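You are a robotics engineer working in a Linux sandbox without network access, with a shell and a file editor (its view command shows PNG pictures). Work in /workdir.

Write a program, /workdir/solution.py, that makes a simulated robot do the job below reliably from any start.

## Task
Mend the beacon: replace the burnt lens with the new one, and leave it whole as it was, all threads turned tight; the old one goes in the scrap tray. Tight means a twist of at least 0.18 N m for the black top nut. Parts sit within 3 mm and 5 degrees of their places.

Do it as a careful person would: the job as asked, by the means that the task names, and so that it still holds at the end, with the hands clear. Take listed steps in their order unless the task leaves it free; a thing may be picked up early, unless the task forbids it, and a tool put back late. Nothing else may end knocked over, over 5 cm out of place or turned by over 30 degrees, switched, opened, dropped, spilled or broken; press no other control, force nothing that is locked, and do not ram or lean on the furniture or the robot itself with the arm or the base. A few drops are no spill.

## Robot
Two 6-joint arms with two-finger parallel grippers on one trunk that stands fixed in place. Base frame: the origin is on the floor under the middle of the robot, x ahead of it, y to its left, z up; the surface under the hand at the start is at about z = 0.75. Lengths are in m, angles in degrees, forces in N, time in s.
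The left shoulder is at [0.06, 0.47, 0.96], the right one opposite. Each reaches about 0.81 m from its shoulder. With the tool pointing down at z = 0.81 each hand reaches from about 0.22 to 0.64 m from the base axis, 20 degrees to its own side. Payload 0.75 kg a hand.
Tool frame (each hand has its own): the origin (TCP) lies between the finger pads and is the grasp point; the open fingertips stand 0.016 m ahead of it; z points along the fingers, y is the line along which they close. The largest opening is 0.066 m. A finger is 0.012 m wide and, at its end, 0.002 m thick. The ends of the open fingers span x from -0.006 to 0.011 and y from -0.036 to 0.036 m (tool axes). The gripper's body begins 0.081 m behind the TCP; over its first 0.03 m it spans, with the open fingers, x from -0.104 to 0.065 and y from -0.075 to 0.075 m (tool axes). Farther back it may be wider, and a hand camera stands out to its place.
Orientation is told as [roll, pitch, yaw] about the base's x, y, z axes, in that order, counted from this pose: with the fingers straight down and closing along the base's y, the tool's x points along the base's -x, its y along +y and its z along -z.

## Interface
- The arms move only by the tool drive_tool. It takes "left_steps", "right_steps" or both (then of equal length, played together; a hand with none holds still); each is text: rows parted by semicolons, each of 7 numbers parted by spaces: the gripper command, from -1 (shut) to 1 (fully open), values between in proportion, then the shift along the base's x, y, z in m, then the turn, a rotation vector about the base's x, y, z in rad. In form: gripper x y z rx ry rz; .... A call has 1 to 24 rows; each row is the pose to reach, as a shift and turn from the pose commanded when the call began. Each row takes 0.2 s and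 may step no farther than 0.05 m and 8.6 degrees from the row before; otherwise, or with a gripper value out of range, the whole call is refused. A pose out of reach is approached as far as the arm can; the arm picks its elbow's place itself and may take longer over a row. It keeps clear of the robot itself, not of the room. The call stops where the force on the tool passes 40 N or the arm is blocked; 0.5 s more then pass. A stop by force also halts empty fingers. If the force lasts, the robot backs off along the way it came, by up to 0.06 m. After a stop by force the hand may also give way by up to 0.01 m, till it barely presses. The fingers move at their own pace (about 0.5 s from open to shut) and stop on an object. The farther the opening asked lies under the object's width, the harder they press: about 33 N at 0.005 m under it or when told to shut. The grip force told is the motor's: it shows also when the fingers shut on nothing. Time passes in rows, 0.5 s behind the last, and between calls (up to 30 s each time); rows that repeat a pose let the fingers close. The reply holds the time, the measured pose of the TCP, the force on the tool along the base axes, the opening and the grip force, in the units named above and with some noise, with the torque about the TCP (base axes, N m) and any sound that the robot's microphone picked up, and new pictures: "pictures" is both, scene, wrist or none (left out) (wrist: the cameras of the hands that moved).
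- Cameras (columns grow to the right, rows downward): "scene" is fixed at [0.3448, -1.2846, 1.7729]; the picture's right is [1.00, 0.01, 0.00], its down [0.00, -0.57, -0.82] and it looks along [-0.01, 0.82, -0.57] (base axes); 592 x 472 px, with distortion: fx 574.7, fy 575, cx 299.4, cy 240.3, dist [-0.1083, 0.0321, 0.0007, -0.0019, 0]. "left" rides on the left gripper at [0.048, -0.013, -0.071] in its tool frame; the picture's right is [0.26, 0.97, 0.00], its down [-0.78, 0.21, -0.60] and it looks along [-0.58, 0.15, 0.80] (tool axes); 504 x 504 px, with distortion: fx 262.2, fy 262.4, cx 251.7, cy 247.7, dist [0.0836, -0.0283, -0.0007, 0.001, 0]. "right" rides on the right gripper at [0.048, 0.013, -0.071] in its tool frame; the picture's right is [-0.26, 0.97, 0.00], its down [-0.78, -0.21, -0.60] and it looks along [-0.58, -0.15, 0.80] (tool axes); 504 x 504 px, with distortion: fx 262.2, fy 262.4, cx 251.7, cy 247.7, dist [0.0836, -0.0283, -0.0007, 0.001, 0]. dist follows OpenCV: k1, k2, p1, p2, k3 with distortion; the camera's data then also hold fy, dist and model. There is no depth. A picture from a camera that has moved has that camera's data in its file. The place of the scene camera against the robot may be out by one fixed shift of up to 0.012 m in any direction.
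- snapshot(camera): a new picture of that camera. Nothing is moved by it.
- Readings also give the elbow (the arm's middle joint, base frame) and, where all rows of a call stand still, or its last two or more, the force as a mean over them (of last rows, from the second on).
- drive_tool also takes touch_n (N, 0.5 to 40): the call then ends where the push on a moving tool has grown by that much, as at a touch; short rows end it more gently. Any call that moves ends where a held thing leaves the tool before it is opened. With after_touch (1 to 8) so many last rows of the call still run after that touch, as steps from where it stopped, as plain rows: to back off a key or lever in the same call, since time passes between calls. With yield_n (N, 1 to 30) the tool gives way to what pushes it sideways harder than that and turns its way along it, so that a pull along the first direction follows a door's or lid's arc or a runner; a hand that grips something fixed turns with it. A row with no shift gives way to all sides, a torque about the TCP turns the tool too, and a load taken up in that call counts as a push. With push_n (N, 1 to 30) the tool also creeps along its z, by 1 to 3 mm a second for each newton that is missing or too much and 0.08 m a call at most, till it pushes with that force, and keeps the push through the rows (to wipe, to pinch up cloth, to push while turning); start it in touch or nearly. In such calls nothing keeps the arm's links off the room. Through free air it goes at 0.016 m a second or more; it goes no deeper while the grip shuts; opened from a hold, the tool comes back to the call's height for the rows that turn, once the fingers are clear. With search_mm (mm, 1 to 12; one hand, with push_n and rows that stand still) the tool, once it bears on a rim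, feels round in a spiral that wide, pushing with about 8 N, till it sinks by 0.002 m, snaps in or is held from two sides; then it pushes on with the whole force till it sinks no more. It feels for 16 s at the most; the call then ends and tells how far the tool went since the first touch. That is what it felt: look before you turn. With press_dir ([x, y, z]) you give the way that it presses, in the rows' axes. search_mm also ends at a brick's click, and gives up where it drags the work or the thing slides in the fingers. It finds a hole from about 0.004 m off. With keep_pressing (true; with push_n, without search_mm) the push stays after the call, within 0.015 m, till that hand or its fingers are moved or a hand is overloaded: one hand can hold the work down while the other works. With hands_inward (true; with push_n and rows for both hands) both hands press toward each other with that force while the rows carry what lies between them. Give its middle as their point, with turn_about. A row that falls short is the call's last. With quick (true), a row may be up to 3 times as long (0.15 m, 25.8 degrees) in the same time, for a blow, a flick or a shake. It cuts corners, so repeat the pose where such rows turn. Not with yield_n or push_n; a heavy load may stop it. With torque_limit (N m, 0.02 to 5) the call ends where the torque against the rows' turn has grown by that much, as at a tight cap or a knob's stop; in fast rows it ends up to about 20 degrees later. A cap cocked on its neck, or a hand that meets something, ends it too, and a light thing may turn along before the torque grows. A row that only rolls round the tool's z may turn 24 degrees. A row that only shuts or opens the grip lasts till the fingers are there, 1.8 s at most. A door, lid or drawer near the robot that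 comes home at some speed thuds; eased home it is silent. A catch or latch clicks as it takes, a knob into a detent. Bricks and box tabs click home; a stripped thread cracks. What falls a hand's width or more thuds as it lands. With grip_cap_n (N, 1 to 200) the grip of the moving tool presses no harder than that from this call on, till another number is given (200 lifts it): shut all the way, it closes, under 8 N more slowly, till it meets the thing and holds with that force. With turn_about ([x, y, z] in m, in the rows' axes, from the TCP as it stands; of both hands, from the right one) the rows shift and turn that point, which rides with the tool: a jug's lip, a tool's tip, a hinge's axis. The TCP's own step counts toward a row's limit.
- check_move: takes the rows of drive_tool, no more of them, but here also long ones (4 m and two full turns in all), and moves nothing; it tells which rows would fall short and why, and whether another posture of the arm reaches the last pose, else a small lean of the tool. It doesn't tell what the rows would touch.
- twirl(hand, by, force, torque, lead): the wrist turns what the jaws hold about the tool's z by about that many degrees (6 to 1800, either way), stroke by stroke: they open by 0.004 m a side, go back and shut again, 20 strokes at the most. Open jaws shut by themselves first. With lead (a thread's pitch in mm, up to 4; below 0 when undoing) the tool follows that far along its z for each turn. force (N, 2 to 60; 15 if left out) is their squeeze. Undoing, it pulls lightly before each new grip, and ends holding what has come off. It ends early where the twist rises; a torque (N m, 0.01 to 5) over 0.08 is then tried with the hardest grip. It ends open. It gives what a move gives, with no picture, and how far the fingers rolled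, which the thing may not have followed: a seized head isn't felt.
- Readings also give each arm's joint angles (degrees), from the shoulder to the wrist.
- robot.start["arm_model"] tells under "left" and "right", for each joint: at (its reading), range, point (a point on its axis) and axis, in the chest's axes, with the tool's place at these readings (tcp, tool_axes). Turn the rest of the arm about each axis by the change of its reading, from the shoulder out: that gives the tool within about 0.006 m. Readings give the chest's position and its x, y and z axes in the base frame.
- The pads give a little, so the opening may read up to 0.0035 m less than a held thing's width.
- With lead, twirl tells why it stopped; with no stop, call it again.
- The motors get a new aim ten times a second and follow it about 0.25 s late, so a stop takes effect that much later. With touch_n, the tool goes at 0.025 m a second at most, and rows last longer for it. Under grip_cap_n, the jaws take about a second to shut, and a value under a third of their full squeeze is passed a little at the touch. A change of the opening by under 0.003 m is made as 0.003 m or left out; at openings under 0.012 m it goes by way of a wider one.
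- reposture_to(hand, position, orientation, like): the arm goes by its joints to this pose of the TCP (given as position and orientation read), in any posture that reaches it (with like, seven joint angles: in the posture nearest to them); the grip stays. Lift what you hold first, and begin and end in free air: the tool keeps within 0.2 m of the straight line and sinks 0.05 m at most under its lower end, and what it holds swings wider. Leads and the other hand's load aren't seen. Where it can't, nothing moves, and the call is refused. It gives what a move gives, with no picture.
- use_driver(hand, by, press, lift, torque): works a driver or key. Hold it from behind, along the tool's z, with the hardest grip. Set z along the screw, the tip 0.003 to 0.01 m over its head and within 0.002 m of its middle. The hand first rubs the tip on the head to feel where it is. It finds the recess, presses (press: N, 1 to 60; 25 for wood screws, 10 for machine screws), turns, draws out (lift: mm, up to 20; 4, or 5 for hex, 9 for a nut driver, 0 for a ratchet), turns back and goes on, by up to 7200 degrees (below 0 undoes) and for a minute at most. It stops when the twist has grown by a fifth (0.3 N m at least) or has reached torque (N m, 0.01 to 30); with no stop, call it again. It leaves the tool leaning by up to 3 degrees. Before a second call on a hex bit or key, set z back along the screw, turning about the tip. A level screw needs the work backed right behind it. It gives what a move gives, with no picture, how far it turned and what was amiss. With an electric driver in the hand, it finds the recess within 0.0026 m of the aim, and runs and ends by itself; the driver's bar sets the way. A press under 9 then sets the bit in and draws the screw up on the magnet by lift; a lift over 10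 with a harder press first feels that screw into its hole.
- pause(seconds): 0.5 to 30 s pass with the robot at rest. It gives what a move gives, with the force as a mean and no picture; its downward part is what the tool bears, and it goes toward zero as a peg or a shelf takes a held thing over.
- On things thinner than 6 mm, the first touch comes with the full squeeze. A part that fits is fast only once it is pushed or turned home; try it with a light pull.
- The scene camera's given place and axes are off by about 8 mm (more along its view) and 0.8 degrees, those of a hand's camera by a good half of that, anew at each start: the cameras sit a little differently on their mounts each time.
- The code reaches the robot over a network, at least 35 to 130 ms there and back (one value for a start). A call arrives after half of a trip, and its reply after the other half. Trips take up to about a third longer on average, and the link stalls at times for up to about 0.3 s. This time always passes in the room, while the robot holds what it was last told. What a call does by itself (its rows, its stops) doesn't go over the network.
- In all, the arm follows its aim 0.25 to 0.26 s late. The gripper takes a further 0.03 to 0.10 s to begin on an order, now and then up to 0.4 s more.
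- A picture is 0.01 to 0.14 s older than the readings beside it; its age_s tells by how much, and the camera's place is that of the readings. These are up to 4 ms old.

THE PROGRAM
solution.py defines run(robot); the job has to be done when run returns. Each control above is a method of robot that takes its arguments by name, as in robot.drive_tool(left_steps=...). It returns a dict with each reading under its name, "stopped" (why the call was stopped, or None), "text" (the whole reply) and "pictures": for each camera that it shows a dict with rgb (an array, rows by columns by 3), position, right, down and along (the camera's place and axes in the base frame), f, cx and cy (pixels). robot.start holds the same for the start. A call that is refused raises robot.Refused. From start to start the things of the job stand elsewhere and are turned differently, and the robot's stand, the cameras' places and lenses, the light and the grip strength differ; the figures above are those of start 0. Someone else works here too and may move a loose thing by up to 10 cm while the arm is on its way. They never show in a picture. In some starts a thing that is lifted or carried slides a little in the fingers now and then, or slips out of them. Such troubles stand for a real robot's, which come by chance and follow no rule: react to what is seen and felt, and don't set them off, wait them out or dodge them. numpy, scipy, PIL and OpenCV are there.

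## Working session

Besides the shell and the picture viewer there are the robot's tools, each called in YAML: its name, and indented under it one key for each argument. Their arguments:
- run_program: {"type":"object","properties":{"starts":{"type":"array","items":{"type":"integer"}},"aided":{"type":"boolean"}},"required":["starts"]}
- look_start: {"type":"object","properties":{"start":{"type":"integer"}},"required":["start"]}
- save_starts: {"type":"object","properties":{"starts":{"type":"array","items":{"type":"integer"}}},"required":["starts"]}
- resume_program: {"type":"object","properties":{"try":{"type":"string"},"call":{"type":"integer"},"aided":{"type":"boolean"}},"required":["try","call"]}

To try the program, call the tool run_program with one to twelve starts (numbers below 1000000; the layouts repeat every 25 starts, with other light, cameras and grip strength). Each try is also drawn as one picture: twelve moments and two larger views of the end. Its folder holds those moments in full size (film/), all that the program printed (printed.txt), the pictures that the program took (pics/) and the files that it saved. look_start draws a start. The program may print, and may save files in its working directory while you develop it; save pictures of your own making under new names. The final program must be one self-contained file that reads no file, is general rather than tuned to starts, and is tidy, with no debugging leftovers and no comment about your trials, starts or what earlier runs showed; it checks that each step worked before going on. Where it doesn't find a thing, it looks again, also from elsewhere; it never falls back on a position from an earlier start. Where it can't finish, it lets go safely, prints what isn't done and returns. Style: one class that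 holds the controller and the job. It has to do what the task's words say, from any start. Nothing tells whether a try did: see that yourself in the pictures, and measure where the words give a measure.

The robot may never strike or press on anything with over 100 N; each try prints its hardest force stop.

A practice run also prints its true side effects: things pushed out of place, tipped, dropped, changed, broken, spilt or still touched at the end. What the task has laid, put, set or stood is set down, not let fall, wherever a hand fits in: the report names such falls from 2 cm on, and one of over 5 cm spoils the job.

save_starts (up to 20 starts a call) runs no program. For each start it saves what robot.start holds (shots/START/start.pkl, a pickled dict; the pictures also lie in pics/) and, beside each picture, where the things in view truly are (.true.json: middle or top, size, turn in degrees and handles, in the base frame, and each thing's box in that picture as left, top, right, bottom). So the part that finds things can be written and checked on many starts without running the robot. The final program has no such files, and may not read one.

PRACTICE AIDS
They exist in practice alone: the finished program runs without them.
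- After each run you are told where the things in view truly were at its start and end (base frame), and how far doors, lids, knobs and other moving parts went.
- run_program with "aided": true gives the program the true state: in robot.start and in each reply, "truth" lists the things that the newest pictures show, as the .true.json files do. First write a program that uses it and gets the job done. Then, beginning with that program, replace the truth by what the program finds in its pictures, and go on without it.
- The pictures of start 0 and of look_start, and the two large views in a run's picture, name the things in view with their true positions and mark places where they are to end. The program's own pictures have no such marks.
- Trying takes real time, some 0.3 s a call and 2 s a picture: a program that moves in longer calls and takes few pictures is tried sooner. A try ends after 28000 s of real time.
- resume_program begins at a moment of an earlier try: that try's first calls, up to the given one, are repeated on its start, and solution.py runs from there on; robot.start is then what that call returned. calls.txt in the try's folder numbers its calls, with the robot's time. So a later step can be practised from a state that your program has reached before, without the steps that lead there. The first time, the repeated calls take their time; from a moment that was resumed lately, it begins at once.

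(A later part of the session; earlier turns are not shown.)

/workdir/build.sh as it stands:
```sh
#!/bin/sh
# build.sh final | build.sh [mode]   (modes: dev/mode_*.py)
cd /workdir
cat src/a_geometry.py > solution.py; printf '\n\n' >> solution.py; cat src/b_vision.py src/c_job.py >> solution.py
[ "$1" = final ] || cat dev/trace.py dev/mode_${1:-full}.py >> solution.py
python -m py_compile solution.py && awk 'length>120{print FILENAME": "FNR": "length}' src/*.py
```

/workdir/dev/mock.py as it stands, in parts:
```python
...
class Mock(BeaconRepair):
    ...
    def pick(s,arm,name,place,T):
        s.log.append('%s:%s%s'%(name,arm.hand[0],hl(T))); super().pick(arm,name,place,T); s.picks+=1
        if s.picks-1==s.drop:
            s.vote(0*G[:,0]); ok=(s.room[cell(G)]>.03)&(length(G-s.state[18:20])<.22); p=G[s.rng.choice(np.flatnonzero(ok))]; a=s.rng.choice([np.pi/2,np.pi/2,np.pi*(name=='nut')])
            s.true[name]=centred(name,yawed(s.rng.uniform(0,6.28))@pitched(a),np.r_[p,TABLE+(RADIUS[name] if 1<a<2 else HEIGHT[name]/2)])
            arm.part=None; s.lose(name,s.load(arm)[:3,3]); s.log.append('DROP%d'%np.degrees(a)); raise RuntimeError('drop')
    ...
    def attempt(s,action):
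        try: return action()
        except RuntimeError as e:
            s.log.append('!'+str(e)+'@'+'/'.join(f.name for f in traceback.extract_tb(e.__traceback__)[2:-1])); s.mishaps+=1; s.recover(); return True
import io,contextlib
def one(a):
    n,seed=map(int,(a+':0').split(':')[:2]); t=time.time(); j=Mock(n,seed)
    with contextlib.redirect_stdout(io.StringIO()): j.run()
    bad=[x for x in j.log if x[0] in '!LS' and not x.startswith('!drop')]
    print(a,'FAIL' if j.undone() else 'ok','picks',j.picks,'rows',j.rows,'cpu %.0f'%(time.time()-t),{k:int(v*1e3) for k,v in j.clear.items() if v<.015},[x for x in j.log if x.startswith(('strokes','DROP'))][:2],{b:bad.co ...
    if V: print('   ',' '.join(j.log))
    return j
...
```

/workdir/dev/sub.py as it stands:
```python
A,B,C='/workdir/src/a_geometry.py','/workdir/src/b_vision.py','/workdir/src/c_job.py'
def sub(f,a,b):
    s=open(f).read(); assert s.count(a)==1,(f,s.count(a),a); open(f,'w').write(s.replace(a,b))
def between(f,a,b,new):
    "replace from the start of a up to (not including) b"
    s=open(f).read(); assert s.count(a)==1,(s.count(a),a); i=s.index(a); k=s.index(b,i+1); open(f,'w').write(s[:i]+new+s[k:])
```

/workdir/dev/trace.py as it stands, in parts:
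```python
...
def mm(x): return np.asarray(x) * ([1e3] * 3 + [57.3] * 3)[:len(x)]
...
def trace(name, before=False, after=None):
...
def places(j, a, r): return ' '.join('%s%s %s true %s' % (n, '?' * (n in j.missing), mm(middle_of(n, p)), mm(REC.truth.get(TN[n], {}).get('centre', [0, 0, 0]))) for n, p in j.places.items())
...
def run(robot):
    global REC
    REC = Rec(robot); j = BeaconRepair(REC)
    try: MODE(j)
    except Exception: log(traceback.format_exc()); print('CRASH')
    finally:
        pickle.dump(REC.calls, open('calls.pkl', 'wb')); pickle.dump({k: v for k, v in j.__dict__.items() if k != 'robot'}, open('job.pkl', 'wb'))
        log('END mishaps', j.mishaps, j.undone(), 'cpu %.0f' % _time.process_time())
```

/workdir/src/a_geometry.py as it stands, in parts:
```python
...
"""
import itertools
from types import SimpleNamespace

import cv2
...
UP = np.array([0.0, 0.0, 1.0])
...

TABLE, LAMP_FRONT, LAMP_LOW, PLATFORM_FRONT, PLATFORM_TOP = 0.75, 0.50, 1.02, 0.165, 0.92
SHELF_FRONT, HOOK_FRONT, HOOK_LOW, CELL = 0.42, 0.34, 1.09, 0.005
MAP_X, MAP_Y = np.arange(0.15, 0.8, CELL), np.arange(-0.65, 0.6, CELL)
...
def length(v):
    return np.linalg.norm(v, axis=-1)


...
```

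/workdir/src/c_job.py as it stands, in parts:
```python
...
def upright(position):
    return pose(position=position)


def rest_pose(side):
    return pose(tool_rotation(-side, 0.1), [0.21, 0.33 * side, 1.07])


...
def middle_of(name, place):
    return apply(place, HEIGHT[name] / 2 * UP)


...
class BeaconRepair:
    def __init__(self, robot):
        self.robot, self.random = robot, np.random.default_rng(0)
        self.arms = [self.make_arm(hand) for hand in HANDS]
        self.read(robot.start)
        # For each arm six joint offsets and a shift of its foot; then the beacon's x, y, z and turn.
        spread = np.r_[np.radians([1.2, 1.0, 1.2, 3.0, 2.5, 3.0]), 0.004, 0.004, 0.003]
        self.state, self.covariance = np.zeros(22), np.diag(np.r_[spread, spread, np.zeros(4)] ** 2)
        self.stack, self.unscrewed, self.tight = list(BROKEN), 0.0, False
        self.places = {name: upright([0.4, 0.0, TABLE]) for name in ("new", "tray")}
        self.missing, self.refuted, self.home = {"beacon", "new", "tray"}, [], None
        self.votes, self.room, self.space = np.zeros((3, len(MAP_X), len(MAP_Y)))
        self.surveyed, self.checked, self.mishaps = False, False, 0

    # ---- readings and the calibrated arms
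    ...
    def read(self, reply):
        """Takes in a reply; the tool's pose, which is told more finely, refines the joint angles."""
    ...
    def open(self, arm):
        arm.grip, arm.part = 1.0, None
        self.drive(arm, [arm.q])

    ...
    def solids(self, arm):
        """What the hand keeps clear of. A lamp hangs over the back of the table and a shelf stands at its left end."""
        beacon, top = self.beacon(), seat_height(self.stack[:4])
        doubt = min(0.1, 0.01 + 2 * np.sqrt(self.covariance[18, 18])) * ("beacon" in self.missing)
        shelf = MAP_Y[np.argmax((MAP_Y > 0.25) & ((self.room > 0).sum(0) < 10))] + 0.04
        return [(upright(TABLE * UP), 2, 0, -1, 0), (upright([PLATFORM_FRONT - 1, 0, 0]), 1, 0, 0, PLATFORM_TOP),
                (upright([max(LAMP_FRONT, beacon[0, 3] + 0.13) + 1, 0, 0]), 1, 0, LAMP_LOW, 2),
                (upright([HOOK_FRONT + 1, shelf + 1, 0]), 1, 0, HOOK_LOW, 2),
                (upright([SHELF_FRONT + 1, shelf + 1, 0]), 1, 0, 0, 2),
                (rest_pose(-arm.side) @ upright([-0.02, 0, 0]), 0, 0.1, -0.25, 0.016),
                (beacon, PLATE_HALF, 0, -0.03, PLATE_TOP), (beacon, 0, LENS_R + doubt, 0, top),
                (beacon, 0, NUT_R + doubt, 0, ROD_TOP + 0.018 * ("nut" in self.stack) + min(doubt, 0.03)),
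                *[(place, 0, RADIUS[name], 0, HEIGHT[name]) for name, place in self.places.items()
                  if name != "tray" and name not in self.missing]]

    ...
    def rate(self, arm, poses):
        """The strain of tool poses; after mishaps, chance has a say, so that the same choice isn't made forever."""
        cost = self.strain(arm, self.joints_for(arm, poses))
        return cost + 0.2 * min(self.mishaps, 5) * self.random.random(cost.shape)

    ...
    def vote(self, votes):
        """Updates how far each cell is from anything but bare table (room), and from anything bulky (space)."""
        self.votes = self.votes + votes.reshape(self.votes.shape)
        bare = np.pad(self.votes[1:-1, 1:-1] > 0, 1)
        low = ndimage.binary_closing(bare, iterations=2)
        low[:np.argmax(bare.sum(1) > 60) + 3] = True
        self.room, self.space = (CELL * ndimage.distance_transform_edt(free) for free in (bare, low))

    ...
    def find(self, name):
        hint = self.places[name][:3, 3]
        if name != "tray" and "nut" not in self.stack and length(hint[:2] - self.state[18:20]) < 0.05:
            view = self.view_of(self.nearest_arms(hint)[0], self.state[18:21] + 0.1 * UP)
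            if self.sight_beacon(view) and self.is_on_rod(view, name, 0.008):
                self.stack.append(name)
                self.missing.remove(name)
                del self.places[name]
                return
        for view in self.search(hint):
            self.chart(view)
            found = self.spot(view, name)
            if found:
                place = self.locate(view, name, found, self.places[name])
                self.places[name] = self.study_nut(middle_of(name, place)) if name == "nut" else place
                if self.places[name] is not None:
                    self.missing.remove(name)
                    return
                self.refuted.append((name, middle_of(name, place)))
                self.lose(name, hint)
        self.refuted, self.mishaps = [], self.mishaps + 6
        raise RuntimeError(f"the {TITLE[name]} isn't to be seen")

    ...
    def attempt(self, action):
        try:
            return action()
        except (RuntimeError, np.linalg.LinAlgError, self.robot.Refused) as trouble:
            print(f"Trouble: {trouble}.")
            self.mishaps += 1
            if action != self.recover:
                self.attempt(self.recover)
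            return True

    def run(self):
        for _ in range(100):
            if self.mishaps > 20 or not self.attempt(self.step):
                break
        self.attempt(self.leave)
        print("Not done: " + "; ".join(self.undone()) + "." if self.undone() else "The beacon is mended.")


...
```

```bash
cd /workdir && cat > /tmp/d4.py <<'E'
exec(open('/workdir/dev/mock.py').read().split("if __name__")[0])
Mock.attempt0=Mock.attempt
def att(s,a):
    r=s.attempt0(a)
    if s.mishaps>1: s.mishaps=99
    return r
Mock.attempt=att
def f(a):
    j=one(a); print('   B',j.state[18:20]*1e3,{k:(middle_of(k,p)[:2]*1e3,p[:3,2]*10) for k,p in j.places.items()})
from multiprocessing import Pool
with Pool(2) as p: p.map(f,sys.argv[1:],1)
E
python /tmp/d4.py 0:1 12:1 14:3 18:3 19:1 24:3 | sed 's/array//g' | cut -c1-400
```

```text
0:1 FAIL picks 5 rows 993 cpu 7 {} ['strokes l 72 l20', 'DROP90'] {'!no grip serves to move the new lens@shift': 1}
12:1 FAIL picks 8 rows 1910 cpu 12 {} ['strokes l 135 l0', 'DROP0'] {'!no grip serves to move the sounder@shift': 1}
   B [427.  -8.] {'tray': (([ 437., -159.]), ([ 0.,  0., 10.])), 'nut': (([550.,  70.]), ([ 0., -0., 10.])), 'sounder': (([370., 110.]), ([-0., -0., 10.])), 'red': (([410., 190.]), ([-0., -0., 10.])), 'burnt': (([ 437., -159.]), ([ 0.,  0., 10.])), 'new': (([585.,  60.]), ([-1., 10.,  0.]))}
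14:3 FAIL picks 5 rows 985 cpu 8 {'dish': -6} ['strokes l 135 l0', 'DROP90'] {'!no grip serves to move the new lens@shift': 1}
   B [287. 132.] {'tray': (([286., -61.]), ([ 0.,  0., 10.])), 'nut': (([410.,  30.]), ([ 0.,  0., 10.])), 'sounder': (([350., 250.]), ([ 0.,  0., 10.])), 'red': (([230., 250.]), ([-0.,  0., 10.])), 'burnt': (([286., -61.]), ([ 0.,  0., 10.])), 'new': (([315., 255.]), ([8., 7., 0.]))}
19:1 FAIL picks 5 rows 942 cpu 7 {} ['strokes l 135 l0', 'DROP90'] {'!no grip serves to move the new lens@shift': 1}
   B [390. 182.] {'tray': (([348.,  -9.]), ([ 0.,  0., 10.])), 'nut': (([390., 310.]), ([ 0.,  0., 10.])), 'burnt': (([348.,  -9.]), ([ 0.,  0., 10.])), 'sounder': (([395., 165.]), ([ 0.,  0., 10.]))}
18:3 FAIL picks 7 rows 1323 cpu 11 {'post': 5} ['strokes l 135 l0', 'DROP90'] {'!no grip serves to move the red lens@shift': 1}
   B [407. 132.] {'tray': (([ 419., -108.]), ([ 0.,  0., 10.])), 'nut': (([310., 250.]), ([ 0., -0., 10.])), 'sounder': (([290., -50.]), ([ 0., -0., 10.])), 'red': (([450.,  10.]), ([-0.,  0., 10.])), 'burnt': (([ 419., -108.]), ([-0.,  0., 10.])), 'new': (([410., 270.]), ([ 4., -9.,  0.]))}
24:3 FAIL picks 5 rows 904 cpu 7 {} ['strokes l 135 l0', 'DROP90'] {'!no grip serves to move the new lens@shift': 1}
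   B [382.  96.] {'tray': (([ 323., -173.]), ([ 0.,  0., 10.])), 'nut': (([290., -30.]), ([ 0.,  0., 10.])), 'sounder': (([350., 250.]), ([-0.,  0., 10.])), 'red': (([340., 210.]), ([10.,  3.,  0.])), 'burnt': (([ 323., -173.]), ([-0., -0., 10.]))}
```

```bash
cd /workdir && python - <<'E'
exec(open('/workdir/dev/sub.py').read())
between(C,'''        shelf = MAP_Y[''','''                (rest_pose(-arm.side)''','''        front, side = self.corner
        return [(upright(TABLE * UP), 2, 0, -1, 0), (upright([PLATFORM_FRONT - 1, 0, 0]), 1, 0, 0, PLATFORM_TOP),
                (upright([front + LAMP_BACK + 1, 0, 0]), 1, 0, LAMP_LOW, 2),
                (upright([front + HOOK_BACK + 1, side + SHELF_GAP + 1, 0]), 1, 0, HOOK_LOW, 2),
                (upright([front + SHELF_BACK + 1, side + SHELF_GAP + 1, 0]), 1, 0, 0, 2),
''')
between(A,'TABLE, LAMP_FRONT','MAP_X','''TABLE, PLATFORM_FRONT, PLATFORM_TOP, CELL = 0.75, 0.165, 0.92, 0.005
LAMP_BACK, LAMP_LOW, HOOK_BACK, HOOK_LOW, SHELF_BACK, SHELF_GAP = 0.35, 1.02, 0.18, 1.09, 0.26, 0.04
''')
sub(C,'''        low = ndimage.binary_closing(bare, iterations=2)
        low[:np.argmax(bare.sum(1) > 60) + 3] = True
''','''        self.corner = MAP_X[np.argmax(bare.sum(1) > 40)], MAP_Y[np.argmax((MAP_Y > 0.245) & (bare.sum(0) < 10))]
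        low = ndimage.binary_closing(bare, iterations=2) | (MAP_X < self.corner[0] + 0.02)[:, None]
''')
sub(C,'''        self.votes, self.room, self.space = np.zeros((3, len(MAP_X), len(MAP_Y)))
        self.surveyed, self.checked, self.mishaps = False, False, 0
''','''        self.votes = np.zeros((len(MAP_X), len(MAP_Y)))
        self.vote(self.votes)
        self.surveyed, self.checked, self.troubles = False, False, Counter()
''')
sub(A,'''import itertools
''','''import itertools
from collections import Counter
''')
sub(C,'''after mishaps, chance has a say, so that the same choice isn't made forever.''','''once a trouble recurs, chance has a say, so that the choice changes.''')
sub(C,'''        return cost + 0.2 * min(self.mishaps, 5) * self.random.random(cost.shape)''',
'''        return cost + 0.3 * (max(self.troubles.values(), default=1) - 1) * self.random.random(cost.shape)''')
sub(C,'''        self.refuted, self.mishaps = [], self.mishaps + 6
''','''        self.refuted = []
''')
sub(C,'''            self.mishaps += 1
''','''            self.troubles[str(trouble)] += 1
''')
sub(C,'if self.mishaps > 20 or not','if max(self.troubles.values(), default=0) > 5 or not')
T='/workdir/dev/trace.py'; M='/workdir/dev/mock.py'
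sub(T,'j.mishaps',"dict(j.troubles), 'corner', mm(j.corner)")
sub(M,'s.mishaps+=1','s.troubles[str(e)]+=1')
sub(M,'&(length(G-s.state[18:20])<.22);','&(length(G-s.state[18:20])<.22)&(length(G-s.state[18:20])>.06)&np.all([length(G-p[:2,3])>.06 for p in s.places.values()],0);')
E
time python dev/mock.py 0 1 7 10 12 14 15 18 22 23 19:1 24:3 0:1 14:3| cut -c1-260; ./build.sh
```

```text
0 ok picks 8 rows 1665 cpu 9 {} ['strokes r 72 l20', 'strokes r 72 l20'] {}
1 ok picks 9 rows 2227 cpu 14 {} ['strokes l 135 l0', 'strokes l 135 l0'] {}
7 ok picks 9 rows 1633 cpu 10 {} ['strokes r 72 l12', 'strokes r 72 l20'] {}
10 ok picks 9 rows 2160 cpu 13 {} ['strokes l 135 l0', 'strokes l 135 l0'] {}
12 ok picks 9 rows 2203 cpu 14 {} ['strokes l 135 l0', 'strokes l 135 l0'] {}
14 ok picks 9 rows 1707 cpu 11 {'dish': -6} ['strokes l 135 l0', 'strokes l 135 l0'] {}
15 ok picks 8 rows 1542 cpu 9 {} ['strokes l 135 l0', 'strokes l 135 l0'] {}
18 ok picks 10 rows 1850 cpu 11 {'post': 5} ['strokes l 135 l0', 'strokes l 135 l0'] {}
22 ok picks 8 rows 1553 cpu 10 {'post': -17, 'hook': 8} ['strokes l 135 l0', 'strokes l 135 l0'] {}
23 ok picks 9 rows 1590 cpu 8 {} ['strokes l 135 l0', 'strokes l 135 l0'] {}
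19:1 ok picks 11 rows 1862 cpu 12 {} ['strokes l 135 l0', 'DROP90'] {}
24:3 ok picks 11 rows 1815 cpu 11 {} ['strokes l 135 l0', 'DROP90'] {}
0:1 ok picks 11 rows 1955 cpu 10 {} ['strokes l 72 l20', 'DROP90'] {}
14:3 FAIL picks 5 rows 979 cpu 13 {'dish': -6} ['strokes l 135 l0', 'DROP90'] {'!no grip serves to move the new lens@shift': 6}
real	1m21.801s
user	2m8.797s
sys	0m25.690s
```

```bash
cd /workdir && ls && wc -l src/*.py solution.py
```

```text
__pycache__
build.sh
dev
pics
runs
shots
solution.py
src
start0
summ.py
v
   149 src/a_geometry.py
   333 src/b_vision.py
   951 src/c_job.py
  1524 solution.py
  2957 total
```

```bash
cd /workdir && cat src/a_geometry.py src/b_vision.py
```

```text
"""Replaces the burnt lens of a stack beacon with the new one.

The hand cameras find the things by their colours and measure them by their edges. The arms' own errors are learnt
from the same pictures. Every part is then moved by one routine that picks the hand, the grip and the way.
"""
import itertools
from collections import Counter
from types import SimpleNamespace

import cv2
import numpy as np
from scipy import ndimage
from scipy.spatial.transform import Rotation

HANDS = ("left", "right")
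JOINTS = [0, 1, 3, 4, 5, 6]
UP = np.array([0.0, 0.0, 1.0])
TOOL_DOWN = np.diag([-1.0, 1.0, -1.0])
OPEN, PAD, GAZE = 0.066, np.array([0.002, 0.0, 0.009]), np.array([-0.3, 0.0, 0.95])
DEAD_BAND, SOFTNESS = np.radians([[0.30, 0.07, 0.51, 0.09, 0.11, 0.34], [0, 1.5, 1.5, 3.5, 2.8, 0]])
HEADINGS, LEANS = np.arange(16) * np.pi / 8, np.radians([0, 10, 20, 35, 50, -15, -30])
RIGHTING_LEANS = np.radians([70, 90, 110, 125, 140, 180, -160, -130, -110, -90, -70, -55, -40])
HOVER, CLEAR, BARRED = 0.055, 0.188, 100.0

TABLE, PLATFORM_FRONT, PLATFORM_TOP, CELL = 0.75, 0.165, 0.92, 0.005
LAMP_BACK, LAMP_LOW, HOOK_BACK, HOOK_LOW, SHELF_BACK, SHELF_GAP = 0.35, 1.02, 0.18, 1.09, 0.26, 0.04
MAP_X, MAP_Y = np.arange(0.15, 0.8, CELL), np.arange(-0.65, 0.6, CELL)

PLATE_HALF, PLATE_LOW, PLATE_TOP, FLANGE_R, SOCKET_TOP = 0.055, 0.002, 0.012, 0.030, 0.036
LENS_R, BAND, HOLE_R, ROD_R, ROD_TOP = 0.025, 0.003, 0.0037, 0.003, 0.166
NUT_R, NECK_R, NECK_H, PITCH, THREAD_TURNS = 0.0135, 0.009, 0.011, 0.001, 6.3
TRAY_HALF, TRAY_FLOOR = 0.06, 0.004
HEIGHT = {"green": 0.032, "burnt": 0.032, "new": 0.032, "red": 0.032, "sounder": 0.024, "nut": 0.022,
          "tray": 0.028, "beacon": 0.1}
RADIUS = {**dict.fromkeys(HEIGHT, LENS_R), "nut": NUT_R, "tray": TRAY_HALF}
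GRIP_HEIGHT = {**dict.fromkeys(HEIGHT, 0.020), "sounder": 0.0145, "nut": 0.016, "beacon": 0.141}
TITLE = {name: name + " lens" * (name in ("green", "burnt", "new", "red")) for name in HEIGHT}
BROKEN, MENDED = (["green", lens, "red", "sounder", "nut"] for lens in ("burnt", "new"))

WOOD, GREEN, RED, ORANGE, BROWN, WHITE, GREY, BLACK = range(8)
PAINT = {"green": GREEN, "burnt": BROWN, "new": ORANGE, "red": RED, "sounder": WHITE, "nut": BLACK,
         "tray": RED, "beacon": GREEN}
DARK, BRIGHT, COOL, PALE, REDDER, ANY = range(6)


# ---- rigid motions; most of these also take arrays of poses

def pose(rotation=np.eye(3), position=(0, 0, 0)):
    out = np.zeros(np.broadcast_shapes(np.shape(rotation)[:-2], np.shape(position)[:-1]) + (4, 4))
    out[..., :3, :3], out[..., :3, 3], out[..., 3, 3] = rotation, position, 1
    return out


def turn(vector):
    return Rotation.from_rotvec(np.reshape(vector, (-1, 3))).as_matrix().reshape(np.shape(vector) + (3,))


def yawed(angle):
    return turn(np.multiply.outer(angle, UP))


def pitched(angle):
    return turn(np.multiply.outer(angle, [0, 1, 0]))


def tool_rotation(heading, lean=0.0):
    """Fingers down, the camera looking toward heading; lean swings the fingertips that way."""
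    return yawed(heading) @ pitched(-lean) @ TOOL_DOWN


def inverse(T):
    return np.linalg.inv(T)


def apply(T, points):
    origin = T[..., None, :3, 3] if np.ndim(points) > 1 else T[..., :3, 3]
    return points @ np.swapaxes(T[..., :3, :3], -1, -2) + origin


def nudge(x):
    return pose(turn(x[3:6]), x[:3])


def gap(goal, T):
    """Shift and turn, along the outer frame's axes, that lead from T to goal."""
    return np.r_[goal[:3, 3] - T[:3, 3], Rotation.from_matrix(goal[:3, :3] @ T[:3, :3].T).as_rotvec()]


def shifted(T, shift):
    return pose(T[..., :3, :3], T[..., :3, 3] + shift)


def length(v):
    return np.linalg.norm(v, axis=-1)


def unit(v):
    return v / (length(v)[..., None] + 1e-12)


def grid(*axes):
    return np.stack(np.meshgrid(*axes, indexing="ij"), -1).reshape(-1, len(axes))


def ring(n):
    a = np.arange(n) * 2 * np.pi / n
    return np.c_[np.cos(a), np.sin(a), 0 * a]


def jacobian(function, x, h=1e-5):
    y = function(x)
    return y, np.stack([(function(x + step) - y) / h for step in h * np.eye(len(x))], 1)


# ---- arm kinematics: all joint angles are zero where the arm stands straight up

def chain(arm, q):
    """The tool's pose, the six joint axes and a point on each."""
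    R, at, axes, points = np.eye(3), arm.shoulder + 0 * q[..., :3], [], []
    for i, (axis, link) in enumerate(zip(np.eye(3)[[2, 1, 1, 2, 1, 2]], arm.links)):
        R = R @ turn(q[..., i, None] * axis)
        axes.append(R @ axis)
        points.append(at)
        at = at + link * R[..., 2]
    return pose(R, at), np.stack(axes, -2), np.stack(points, -2)


def forward(arm, q):
    return chain(arm, q)[0]


def motions(arm, q):
    """Shift and turn of the tool for a unit turn of each joint, as columns."""
    T, axes, points = chain(arm, q)
    return np.c_[np.cross(axes, T[:3, 3] - points), axes].T


def backward(arm, T):
    """Joint angles for the tool pose T, elbow up; out of reach the elbow comes out straight."""
    upper, lower, hand = arm.links[[1, 2, 4]]
    x, y, z = np.moveaxis(T[..., :3, 3] - hand * T[..., :3, 2] - arm.shoulder, -1, 0)
    bend = np.arccos(np.clip((x * x + y * y + z * z - upper ** 2 - lower ** 2) / (2 * upper * lower), -1, 1))
    swing = np.arctan2(y, x)
    lift = np.arctan2(np.hypot(x, y), z) - np.arctan2(lower * np.sin(bend), upper + lower * np.cos(bend))
    M = pitched(-lift - bend) @ yawed(-swing) @ T[..., :3, :3]
    return np.stack([swing, lift, bend, np.arctan2(M[..., 1, 2], M[..., 0, 2]), np.arccos(M[..., 2, 2].clip(-1, 1)),
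                     np.arctan2(M[..., 2, 1], -M[..., 2, 0])], -1)


# ---- pictures

def make_view(picture):
    u, _, vt = np.linalg.svd(np.array([picture[k] for k in ("right", "down", "along")], float).T)
    image = cv2.GaussianBlur(np.asarray(picture["rgb"], np.float32), (0, 0), 0.7)
    return SimpleNamespace(T=pose(u @ vt, picture["position"]), f=np.array([picture["f"], picture["fy"]]),
                           centre=np.array([picture["cx"], picture["cy"]]), dist=np.array(picture["dist"], float),
                           image=image, masks=colour_masks(image), blind=np.zeros(image.shape[:2], bool))


def colour_masks(image):
    """Which pixels may be of each colour, judged against the table's wood so that the light doesn't matter."""
    r, g, b = np.moveaxis(image, -1, 0)
    warm = (r > 1.3 * b) & (r < 2.6 * b) & (g > 1.1 * b) & (r > 1.05 * g) & (r < 1.7 * g) & (g > 50)
    wood = np.median(image[warm], 0) if warm.mean() > 0.01 else np.array([200, 160, 115])
    r, g, b = np.moveaxis(np.log((image + 6) / (wood + 6)), -1, 0)
    red, yellow, light = r - g, g - b, (r + g + b) / 3
    neutral = (abs(red + 0.24) < 0.15) & (abs(yellow + 0.34) < 0.16)
    sooty = (abs(red + 0.1) < 0.3) & (yellow < 0.2) & (light < -0.85)
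    return np.array([(abs(red) < 0.09) & (abs(yellow) < 0.12) & (light > -0.8),
                     (red < -0.35) & (yellow > -0.05),
                     (red > 0.3) & (yellow < np.where(red > 0.55, 0.3, 0.13)),
                     (red > 0.12) & (red < 0.55) & (yellow > 0.14) & (light > -1.15),
                     (red > 0.1) & (red < np.where(light < -1.2, 0.6, 0.36)) & (yellow < 0.3) & (light < -0.65),
                     neutral & (light > -0.55),
                     neutral & (light > -0.85) & (light < 0.05),
                     sooty | (red < 0) & (yellow < -0.15) & (light < -0.6)])


def to_pixels(view, points):
    """Pixels of points given in the camera's frame."""
    a, b = np.moveaxis((points[..., :2] / np.maximum(points[..., 2:], 1e-3)).clip(-1.8, 1.8), -1, 0)
    k1, k2, p1, p2, k3 = view.dist
    r2 = np.minimum(a * a + b * b, 2.2)
    g = 1 + r2 * (k1 + r2 * (k2 + r2 * k3))
    return np.stack([a * g + 2 * p1 * a * b + p2 * (r2 + 2 * a * a),
                     b * g + 2 * p2 * a * b + p1 * (r2 + 2 * b * b)], -1) * view.f + view.centre


def colours(view, pixels):
    flat = pixels.reshape(len(pixels), -1, 2).astype(np.float32)
    out = cv2.remap(view.image, flat[..., 0], flat[..., 1], cv2.INTER_LINEAR, borderMode=cv2.BORDER_REPLICATE)
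    return out.reshape(*pixels.shape[:-1], 3)


def marked(mask, pixels):
    x, y = np.moveaxis(pixels.round().astype(int), -1, 0)
    return mask[y.clip(0, mask.shape[0] - 1), x.clip(0, mask.shape[1] - 1)]


def in_sight(view, pixels):
    return ((pixels > 4) & (pixels < np.array(view.blind.shape[::-1]) - 5)).all(-1) & ~marked(view.blind, pixels)


def cover(view, points):
    """Marks the hull of these points (camera frame) as hiding what lies behind."""
    mask = np.zeros(view.blind.shape, np.uint8)
    cv2.fillConvexPoly(mask, cv2.convexHull(to_pixels(view, points).round().astype(np.int32)), 1)
    view.blind |= cv2.dilate(mask, np.ones((7, 7), np.uint8)) > 0


# ---- what the things look like; each stands on its own frame's origin

def seat_height(stack):
    return SOCKET_TOP + sum(HEIGHT[name] for name in stack)


def skin(name, stack):
    """Patches of a thing's surface, each as points, their normals and its colour."""
    def wall(r, middle, colour):
        out = np.vstack([ring(20)] * 2)
        return r * out + np.repeat([middle - 0.004, middle + 0.004], 20)[:, None] * UP, out, colour

    def ends(r, low, high, colour):
        points = np.vstack([k * r * ring(8) + z * UP for z in (low, high) for k in (0.5, 0.8)])
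        return points, np.repeat([-UP, UP], 16, 0), colour

    if name == "beacon":
        plate = 0.046 * ring(20) + PLATE_TOP * UP, unit(ring(20) + 0.6 * UP), GREY
        return [plate] + [wall(LENS_R, seat_height(stack[:i]) + HEIGHT[part] / 2, PAINT[part])
                          for i, part in enumerate(stack) if part in ("green", "new", "red")]
    if name == "tray":
        points = grid(*[np.linspace(-0.052, 0.052, 5)] * 2, [HEIGHT[name] / 2])
        return [(points, 0 * points + UP, RED)]
    if name == "nut":
        parts = wall(NUT_R, 0.0165, BLACK), wall(NECK_R, 0.0055, BLACK), ends(NUT_R, NECK_H, HEIGHT[name], BLACK)
        return [(np.vstack([p[0] for p in parts]), np.vstack([p[1] for p in parts]), BLACK)]
    if name == "sounder":
        return [ends(LENS_R, 0, HEIGHT[name], WHITE)]
    return [wall(LENS_R, HEIGHT[name] / 2, PAINT[name]), ends(LENS_R, 0, HEIGHT[name], BLACK)]


def likeness(view, name, stack, poses):
    """How well the colours agree with the thing at each pose (thing to camera), with other colours around it."""
    halo = 1.3 * np.hypot(RADIUS[name] * (1.4 if name == "tray" else 1), HEIGHT[name] / 2) * ring(16)
    pixels = to_pixels(view, apply(poses, HEIGHT[name] / 2 * UP)[:, None] + halo)
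    counts = [(in_sight(view, pixels), ~marked(view.masks[PAINT[name]], pixels))]
    for points, normals, colour in skin(name, stack):
        points = apply(poses, points)
        facing = (normals @ np.swapaxes(poses[:, :3, :3], 1, 2) * unit(points)).sum(-1)
        pixels = to_pixels(view, points)
        seen = in_sight(view, pixels) & (facing < (-0.5 if colour == BLACK else -0.2))
        counts.append((seen, marked(view.masks[colour], pixels)))
    return np.min([((seen & right).sum(1) + 0.6) / (seen.sum(1) + 1) for seen, right in counts], 0)


def attitudes(name, step=20):
    """The ways a thing may stand or lie on the table."""
    if name in ("beacon", "tray"):
        return yawed(np.radians(np.arange(0, 90, 15)))
    lying = yawed(np.radians(np.arange(0, 360 if name == "nut" else 180, step))) @ pitched(np.pi / 2)
    return np.concatenate([pitched(np.array([0, np.pi] if name == "nut" else [0])), lying])


# Outlines are rows of point (3), tangent (3), outward direction (3) and the kind of contrast there.

def edge(points, tangent, outward, kind):
    out = np.empty((len(points), 10))
    out[:, :3], out[:, 3:6], out[:, 6:9], out[:, 9] = points, tangent, outward, kind
    return out


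def circle(r, z, kind, n=48):
    return edge(r * ring(n) + z * UP, np.cross(UP, ring(n)), ring(n), kind)


def facing_side(rows, eye):
    return (unit(eye - rows[:, :3]) * rows[:, 6:9]).sum(1)


def near_rim(r, z, eye, outward, kind):
    rows = circle(r, z, kind)
    rows = rows[facing_side(rows, eye) > 0.08]
    rows[:, 6:9] = outward * UP
    return rows


def far_rim(r, z, eye, kind):
    rows = circle(r, z, kind)
    return rows[facing_side(rows, eye) < -0.05]


def flanks(r, low, high, eye, kind, n=6):
    reach = np.hypot(*eye[:2])
    a = np.repeat(np.arctan2(eye[1], eye[0]) + np.array([-1, 1]) * np.arccos(r / max(reach, r)), n)
    out = np.c_[np.cos(a), np.sin(a), 0 * a]
    rows = edge(r * out + np.tile(np.linspace(low, high, n), 2)[:, None] * UP, UP, out, kind)
    return rows if reach > 1.1 * r else rows[:0]


def square(half, low, high, eye, kind):
    sides = []
    for out in ring(4):
        along = np.cross(UP, out)
        points = half * (out + np.linspace(-0.84, 0.84, 16)[:, None] * along)
        sides.append(edge(points + (low if eye @ out > half else high) * UP, along, out, kind))
    return np.vstack(sides)


def drum(r, low, high, eye, kind, band=0.0):
    """A cylinder's silhouette; of one with black ends, the edges of its coloured wall where that shows."""
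    rows = [flanks(r, low + 0.003, high - 0.003, eye, ANY if band else kind, 4)] * bool(length(eye[:2]) > abs(eye[2]))
    for z, outward in ((low, -1), (high, 1)):
        face_shows = (eye[2] - z) * outward > 0
        if face_shows:
            rows.append(far_rim(r, z, eye, kind))
        if band or not face_shows:
            rows.append(near_rim(r, z - outward * band, eye, outward, BRIGHT if band else kind))
    return np.vstack(rows)


def unhidden(edges, eye, cylinders, behind=0):
    """The edge points with none of the cylinders (radius, low, high) before them or, if asked, behind them."""
    p = edges[:, :3]
    d = eye - p
    dz = np.where(abs(d[:, 2]) < 1e-9, 1e-9, d[:, 2])
    nearest = -(p[:, :2] * d[:, :2]).sum(1) / ((d[:, :2] ** 2).sum(1) + 1e-12)
    free = np.ones(len(p), bool)
    for r, low, high in cylinders:
        a, b = (low + 3e-4 - p[:, 2]) / dz, (high - 3e-4 - p[:, 2]) / dz
        first, last = np.maximum(np.minimum(a, b), -behind), np.minimum(np.maximum(a, b), 1)
        passes = length(p[:, :2] + np.clip(nearest, first, last)[:, None] * d[:, :2])
        own = (abs(length(p[:, :2]) - r) < 1e-3) & (p[:, 2] > low - 1e-3) & (p[:, 2] < high + 1e-3)
        free &= (last <= first) | (passes > np.where(own, r - 2e-4, r + 1e-3))
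    return edges[free]


def outline(name, stack, eye):
    """The edges that a thing shows to an eye at this place in its own frame."""
    top = HEIGHT[name]
    if name == "tray":
        return square(TRAY_HALF, 0, top, eye, REDDER)
    if name == "nut":
        solids = (NUT_R, NECK_H, top), (NECK_R, 0, NECK_H)
        return unhidden(np.vstack([drum(*solid, eye, DARK) for solid in solids]), eye, solids, behind=1)
    if name == "sounder":
        return drum(LENS_R, 0, top, eye, PALE)
    if name != "beacon":
        return drum(LENS_R, 0, top, eye, DARK, band=0 if name == "burnt" else BAND)
    top = seat_height(stack[:4])
    edges = [square(PLATE_HALF, PLATE_LOW, PLATE_TOP, eye, COOL), circle(FLANGE_R, PLATE_TOP, DARK),
             flanks(LENS_R, SOCKET_TOP + 0.004, top - 0.004, eye, ANY, 10)]
    if "sounder" in stack:
        edges += [far_rim(LENS_R, top, eye, PALE), near_rim(LENS_R, top - HEIGHT["sounder"], eye, -1, BRIGHT)]
    else:
        edges += [far_rim(LENS_R, top, eye, DARK), near_rim(LENS_R, top - BAND, eye, 1, BRIGHT)]
    cap = (NUT_R, top + NECK_H, ROD_TOP + 0.018) if "nut" in stack else (ROD_R, top, ROD_TOP)
    return unhidden(np.vstack(edges), eye, [(LENS_R, PLATE_TOP, top), cap])


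def finger_outline(width):
    """The straight edges that both fingers show to their hand's camera, in the tool frame."""
    lines = (((-0.00155, 0.0, 0.016), (-0.364, 0.101, -1), np.linspace(0.002, 0.060, 20), (-1, -1, 0)),
             ((-0.00155, 0.0, 0.016), (1, 0, 0), np.linspace(0.002, 0.0077, 6), (0, -1, 1)),
             ((0.00816, 0.00203, 0.016), (0.203, 0.430, -1), np.linspace(0.003, 0.036, 14), (1, 1, 1)))
    return np.vstack([edge((start + steps[:, None] * along + [0, width / 2, 0]) * side, along * side, out * side, DARK)
                      for side in np.array([[1, 1, 1], [1, -1, 1]]) for start, along, steps, out in lines])


def finger_hulls(width):
    corners = np.array([(-0.002, 0, 0.016), (0.0085, 0, 0.016), (0.0085, 0.002, 0.016), (-0.026, 0.007, -0.052),
                        (0.021, 0.006, -0.045), (0.021, 0.03, -0.042), (-0.026, 0.03, -0.052)]) + [0, width / 2, 0]
    return corners, corners * [1, -1, 1]


# ---- fitting outlines to a picture

def project(view, T, edges):
    """Pixels and outward normals of edges; T leads from their frame to the camera's."""
    at, ahead, outside = (to_pixels(view, apply(T, edges[:, :3] + 1e-4 * d)) for d in (0, edges[:, 3:6], edges[:, 6:9]))
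    normals = unit((ahead - at)[:, ::-1] * [1, -1])
    return at, normals * np.sign(((outside - at) * normals).sum(1))[:, None]


def contrast(inside, outside, kind):
    a, b = inside.mean(-1), outside.mean(-1)
    level, step = (a + b) / 2 + 25, inside - outside
    tint = inside / (a[..., None] + 25) - outside / (b[..., None] + 25)
    return np.choose(kind.astype(int), [(b - a) / level, (a - b) / level, tint[..., 2] - tint[..., 0],
                                        step[..., 2] / level, 0.5 * (tint[..., 0] - tint[..., 1]),
                                        np.sqrt((step ** 2).mean(-1)) / level])


def find_edges(view, at, normals, kind, reach):
    """How far along each normal the matching edge lies, and how clear it is."""
    s = np.arange(-reach - 2, reach + 2.01, 0.5)
    line = at[:, None] + s[:, None] * normals[:, None]
    across = (normals[:, ::-1] * [1, -1])[:, None]
    profile = sum(colours(view, line + k * across) for k in (-1, 0, 1)) / 3
    g, s = contrast(profile[:, :-4], profile[:, 4:], kind[:, None]), s[2:-2]
    peaks = np.zeros_like(g)
    peaks[:, 1:-1] = np.where((g[:, 1:-1] >= g[:, :-2]) & (g[:, 1:-1] > g[:, 2:]), g[:, 1:-1], 0)
    best = np.argmax(np.minimum(peaks, 0.25 + 0.1 * peaks) * np.exp(-0.5 * (s / reach) ** 2), 1)
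    rows = np.arange(len(at))
    near = profile[rows[:, None], (best[:, None] + np.arange(-3, 8)).clip(0, profile.shape[1] - 1)]
    step = near[:, -1] - near[:, 0]
    share = (((near - near[:, :1]) * step[:, None]).sum(-1) / ((step ** 2).sum(-1)[:, None] + 1e-6)).clip(0, 1)
    return s[best] + 2.75 - 0.5 * share.sum(1), peaks[rows, best]


def fit(view, edges_from, T, spread, reaches=(10, 8, 5, 3, 2, 2)):
    """Moves the pose T (thing to camera), within spread, till the outline lies on the picture's edges."""
    x, prior = np.zeros(6), np.diag(np.asarray(spread, float) ** -2)
    for reach in reaches:
        now = T @ nudge(x)
        edges = edges_from(inverse(now)[:3, 3])
        at, normals = project(view, now, edges)
        seen = in_sight(view, at)
        if seen.sum() < 12:
            return SimpleNamespace(T=T, score=0.0, share=0.0)
        edges, at, normals = edges[seen], at[seen], normals[seen]
        offset, clear = find_edges(view, at, normals, edges[:, 9], reach)
        found, trust = at + offset[:, None] * normals, np.clip(clear / 0.12, 0, 1) * (clear > 0.03)
        miss, J = jacobian(lambda x: ((to_pixels(view, apply(T @ nudge(x), edges[:, :3])) - found) * normals).sum(1), x)
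        step = np.zeros(6)
        for i in range(6):
            weight = 4 * trust / (1 + ((miss + J @ step) / max(0.6, reach * 0.6 ** (i + 1))) ** 2) ** 2
            information = J.T @ (J * weight[:, None])
            step = -np.linalg.solve(information + prior, J.T @ (weight * miss) + prior @ x)
        x = x + step
    good = (abs(miss + J @ step) < 1.2) & (trust > 0.3)
    return SimpleNamespace(T=T @ nudge(x), score=good.mean(), share=seen.mean(), edges=edges, good=good,
                           covariance=np.linalg.inv(information + prior))


def best_shift(view, T, edges, shifts):
    """Of the shifts (camera frame), the one that lays the edges best on the picture."""
    normals = 2.0 * project(view, T, edges)[1][:, None]
    at = to_pixels(view, apply(T, edges[:, :3])[:, None] + shifts)
    merit = contrast(colours(view, at - normals), colours(view, at + normals), edges[:, 9:]).clip(-0.1, 0.3)
    return shifts[np.where(in_sight(view, at), merit, 0.05).mean(0).argmax()]


def measure(view, name, stack, T, span, tilt=0.1):
    """Fits a thing that shows within span pixels of where the pose T (thing to camera) has it."""
    edges = outline(name, stack, inverse(T)[:3, 3])
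    middle = apply(T, edges[:, :3].mean(0))
    steps = np.arange(-span, span + 1, 2.0) * middle[2] / view.f[0]
    flat = grid(steps, steps, [0])
    seen = middle + best_shift(view, T, edges, np.vstack([(middle + flat) * k - middle for k in (0.93, 1, 1.07)]))
    T = pose(turn(np.cross(unit(middle), unit(seen)))) @ shifted(T, unit(middle) * (length(seen) - length(middle)))
    spread = [0.02] * 3 + [tilt, tilt, 0.15 if name in ("beacon", "tray") else 1e-4]
    return fit(view, lambda eye: outline(name, stack, eye), T, spread, (8, 6, 4, 3, 2, 2))


def detect(view, name, stack, to_camera, taken=()):
    """The best fit of a thing anywhere on the table but at the places that are taken, or None."""
    middle = HEIGHT[name] / 2 * UP
    spots = grid(MAP_X, MAP_Y, [TABLE + middle[2]])
    pixels = to_pixels(view, apply(to_camera, spots))
    painted = view.masks[[patch[2] for patch in skin(name, stack)]].any(0)
    likely = in_sight(view, pixels) & marked(ndimage.maximum_filter(painted, 31 if name == "beacon" else 5), pixels)
    for place in taken:
        likely &= length(spots - place) > 0.03
    spots = spots[likely]
    if not len(spots):
        return None
    poses = np.array([to_camera @ pose(R, spots - R @ middle) for R in attitudes(name)])
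    merit, fits = np.array([likeness(view, name, stack, T) for T in poses]), []
    for _ in range(4):
        near = length(spots - spots[merit.max(0).argmax()]) < 0.025
        local = np.where(near, merit, 0)
        for i in np.argsort(-local.max(1))[:6]:
            if local[i].max() > max(0.5, local.max() - 0.25):
                fits.append(measure(view, name, stack, poses[i, local[i].argmax()], 6, tilt=0.15))
        merit[:, near] = 0
    for found in fits:
        height = apply(inverse(to_camera) @ found.T, middle)[2] - TABLE - middle[2]
        found.merit = found.score * likeness(view, name, stack, found.T[None])[0] * (found.share > 0.6) \
            * (-0.045 < height < 0.07)
    return max((found for found in fits if found.merit > 0.45), key=lambda found: found.merit, default=None)
```

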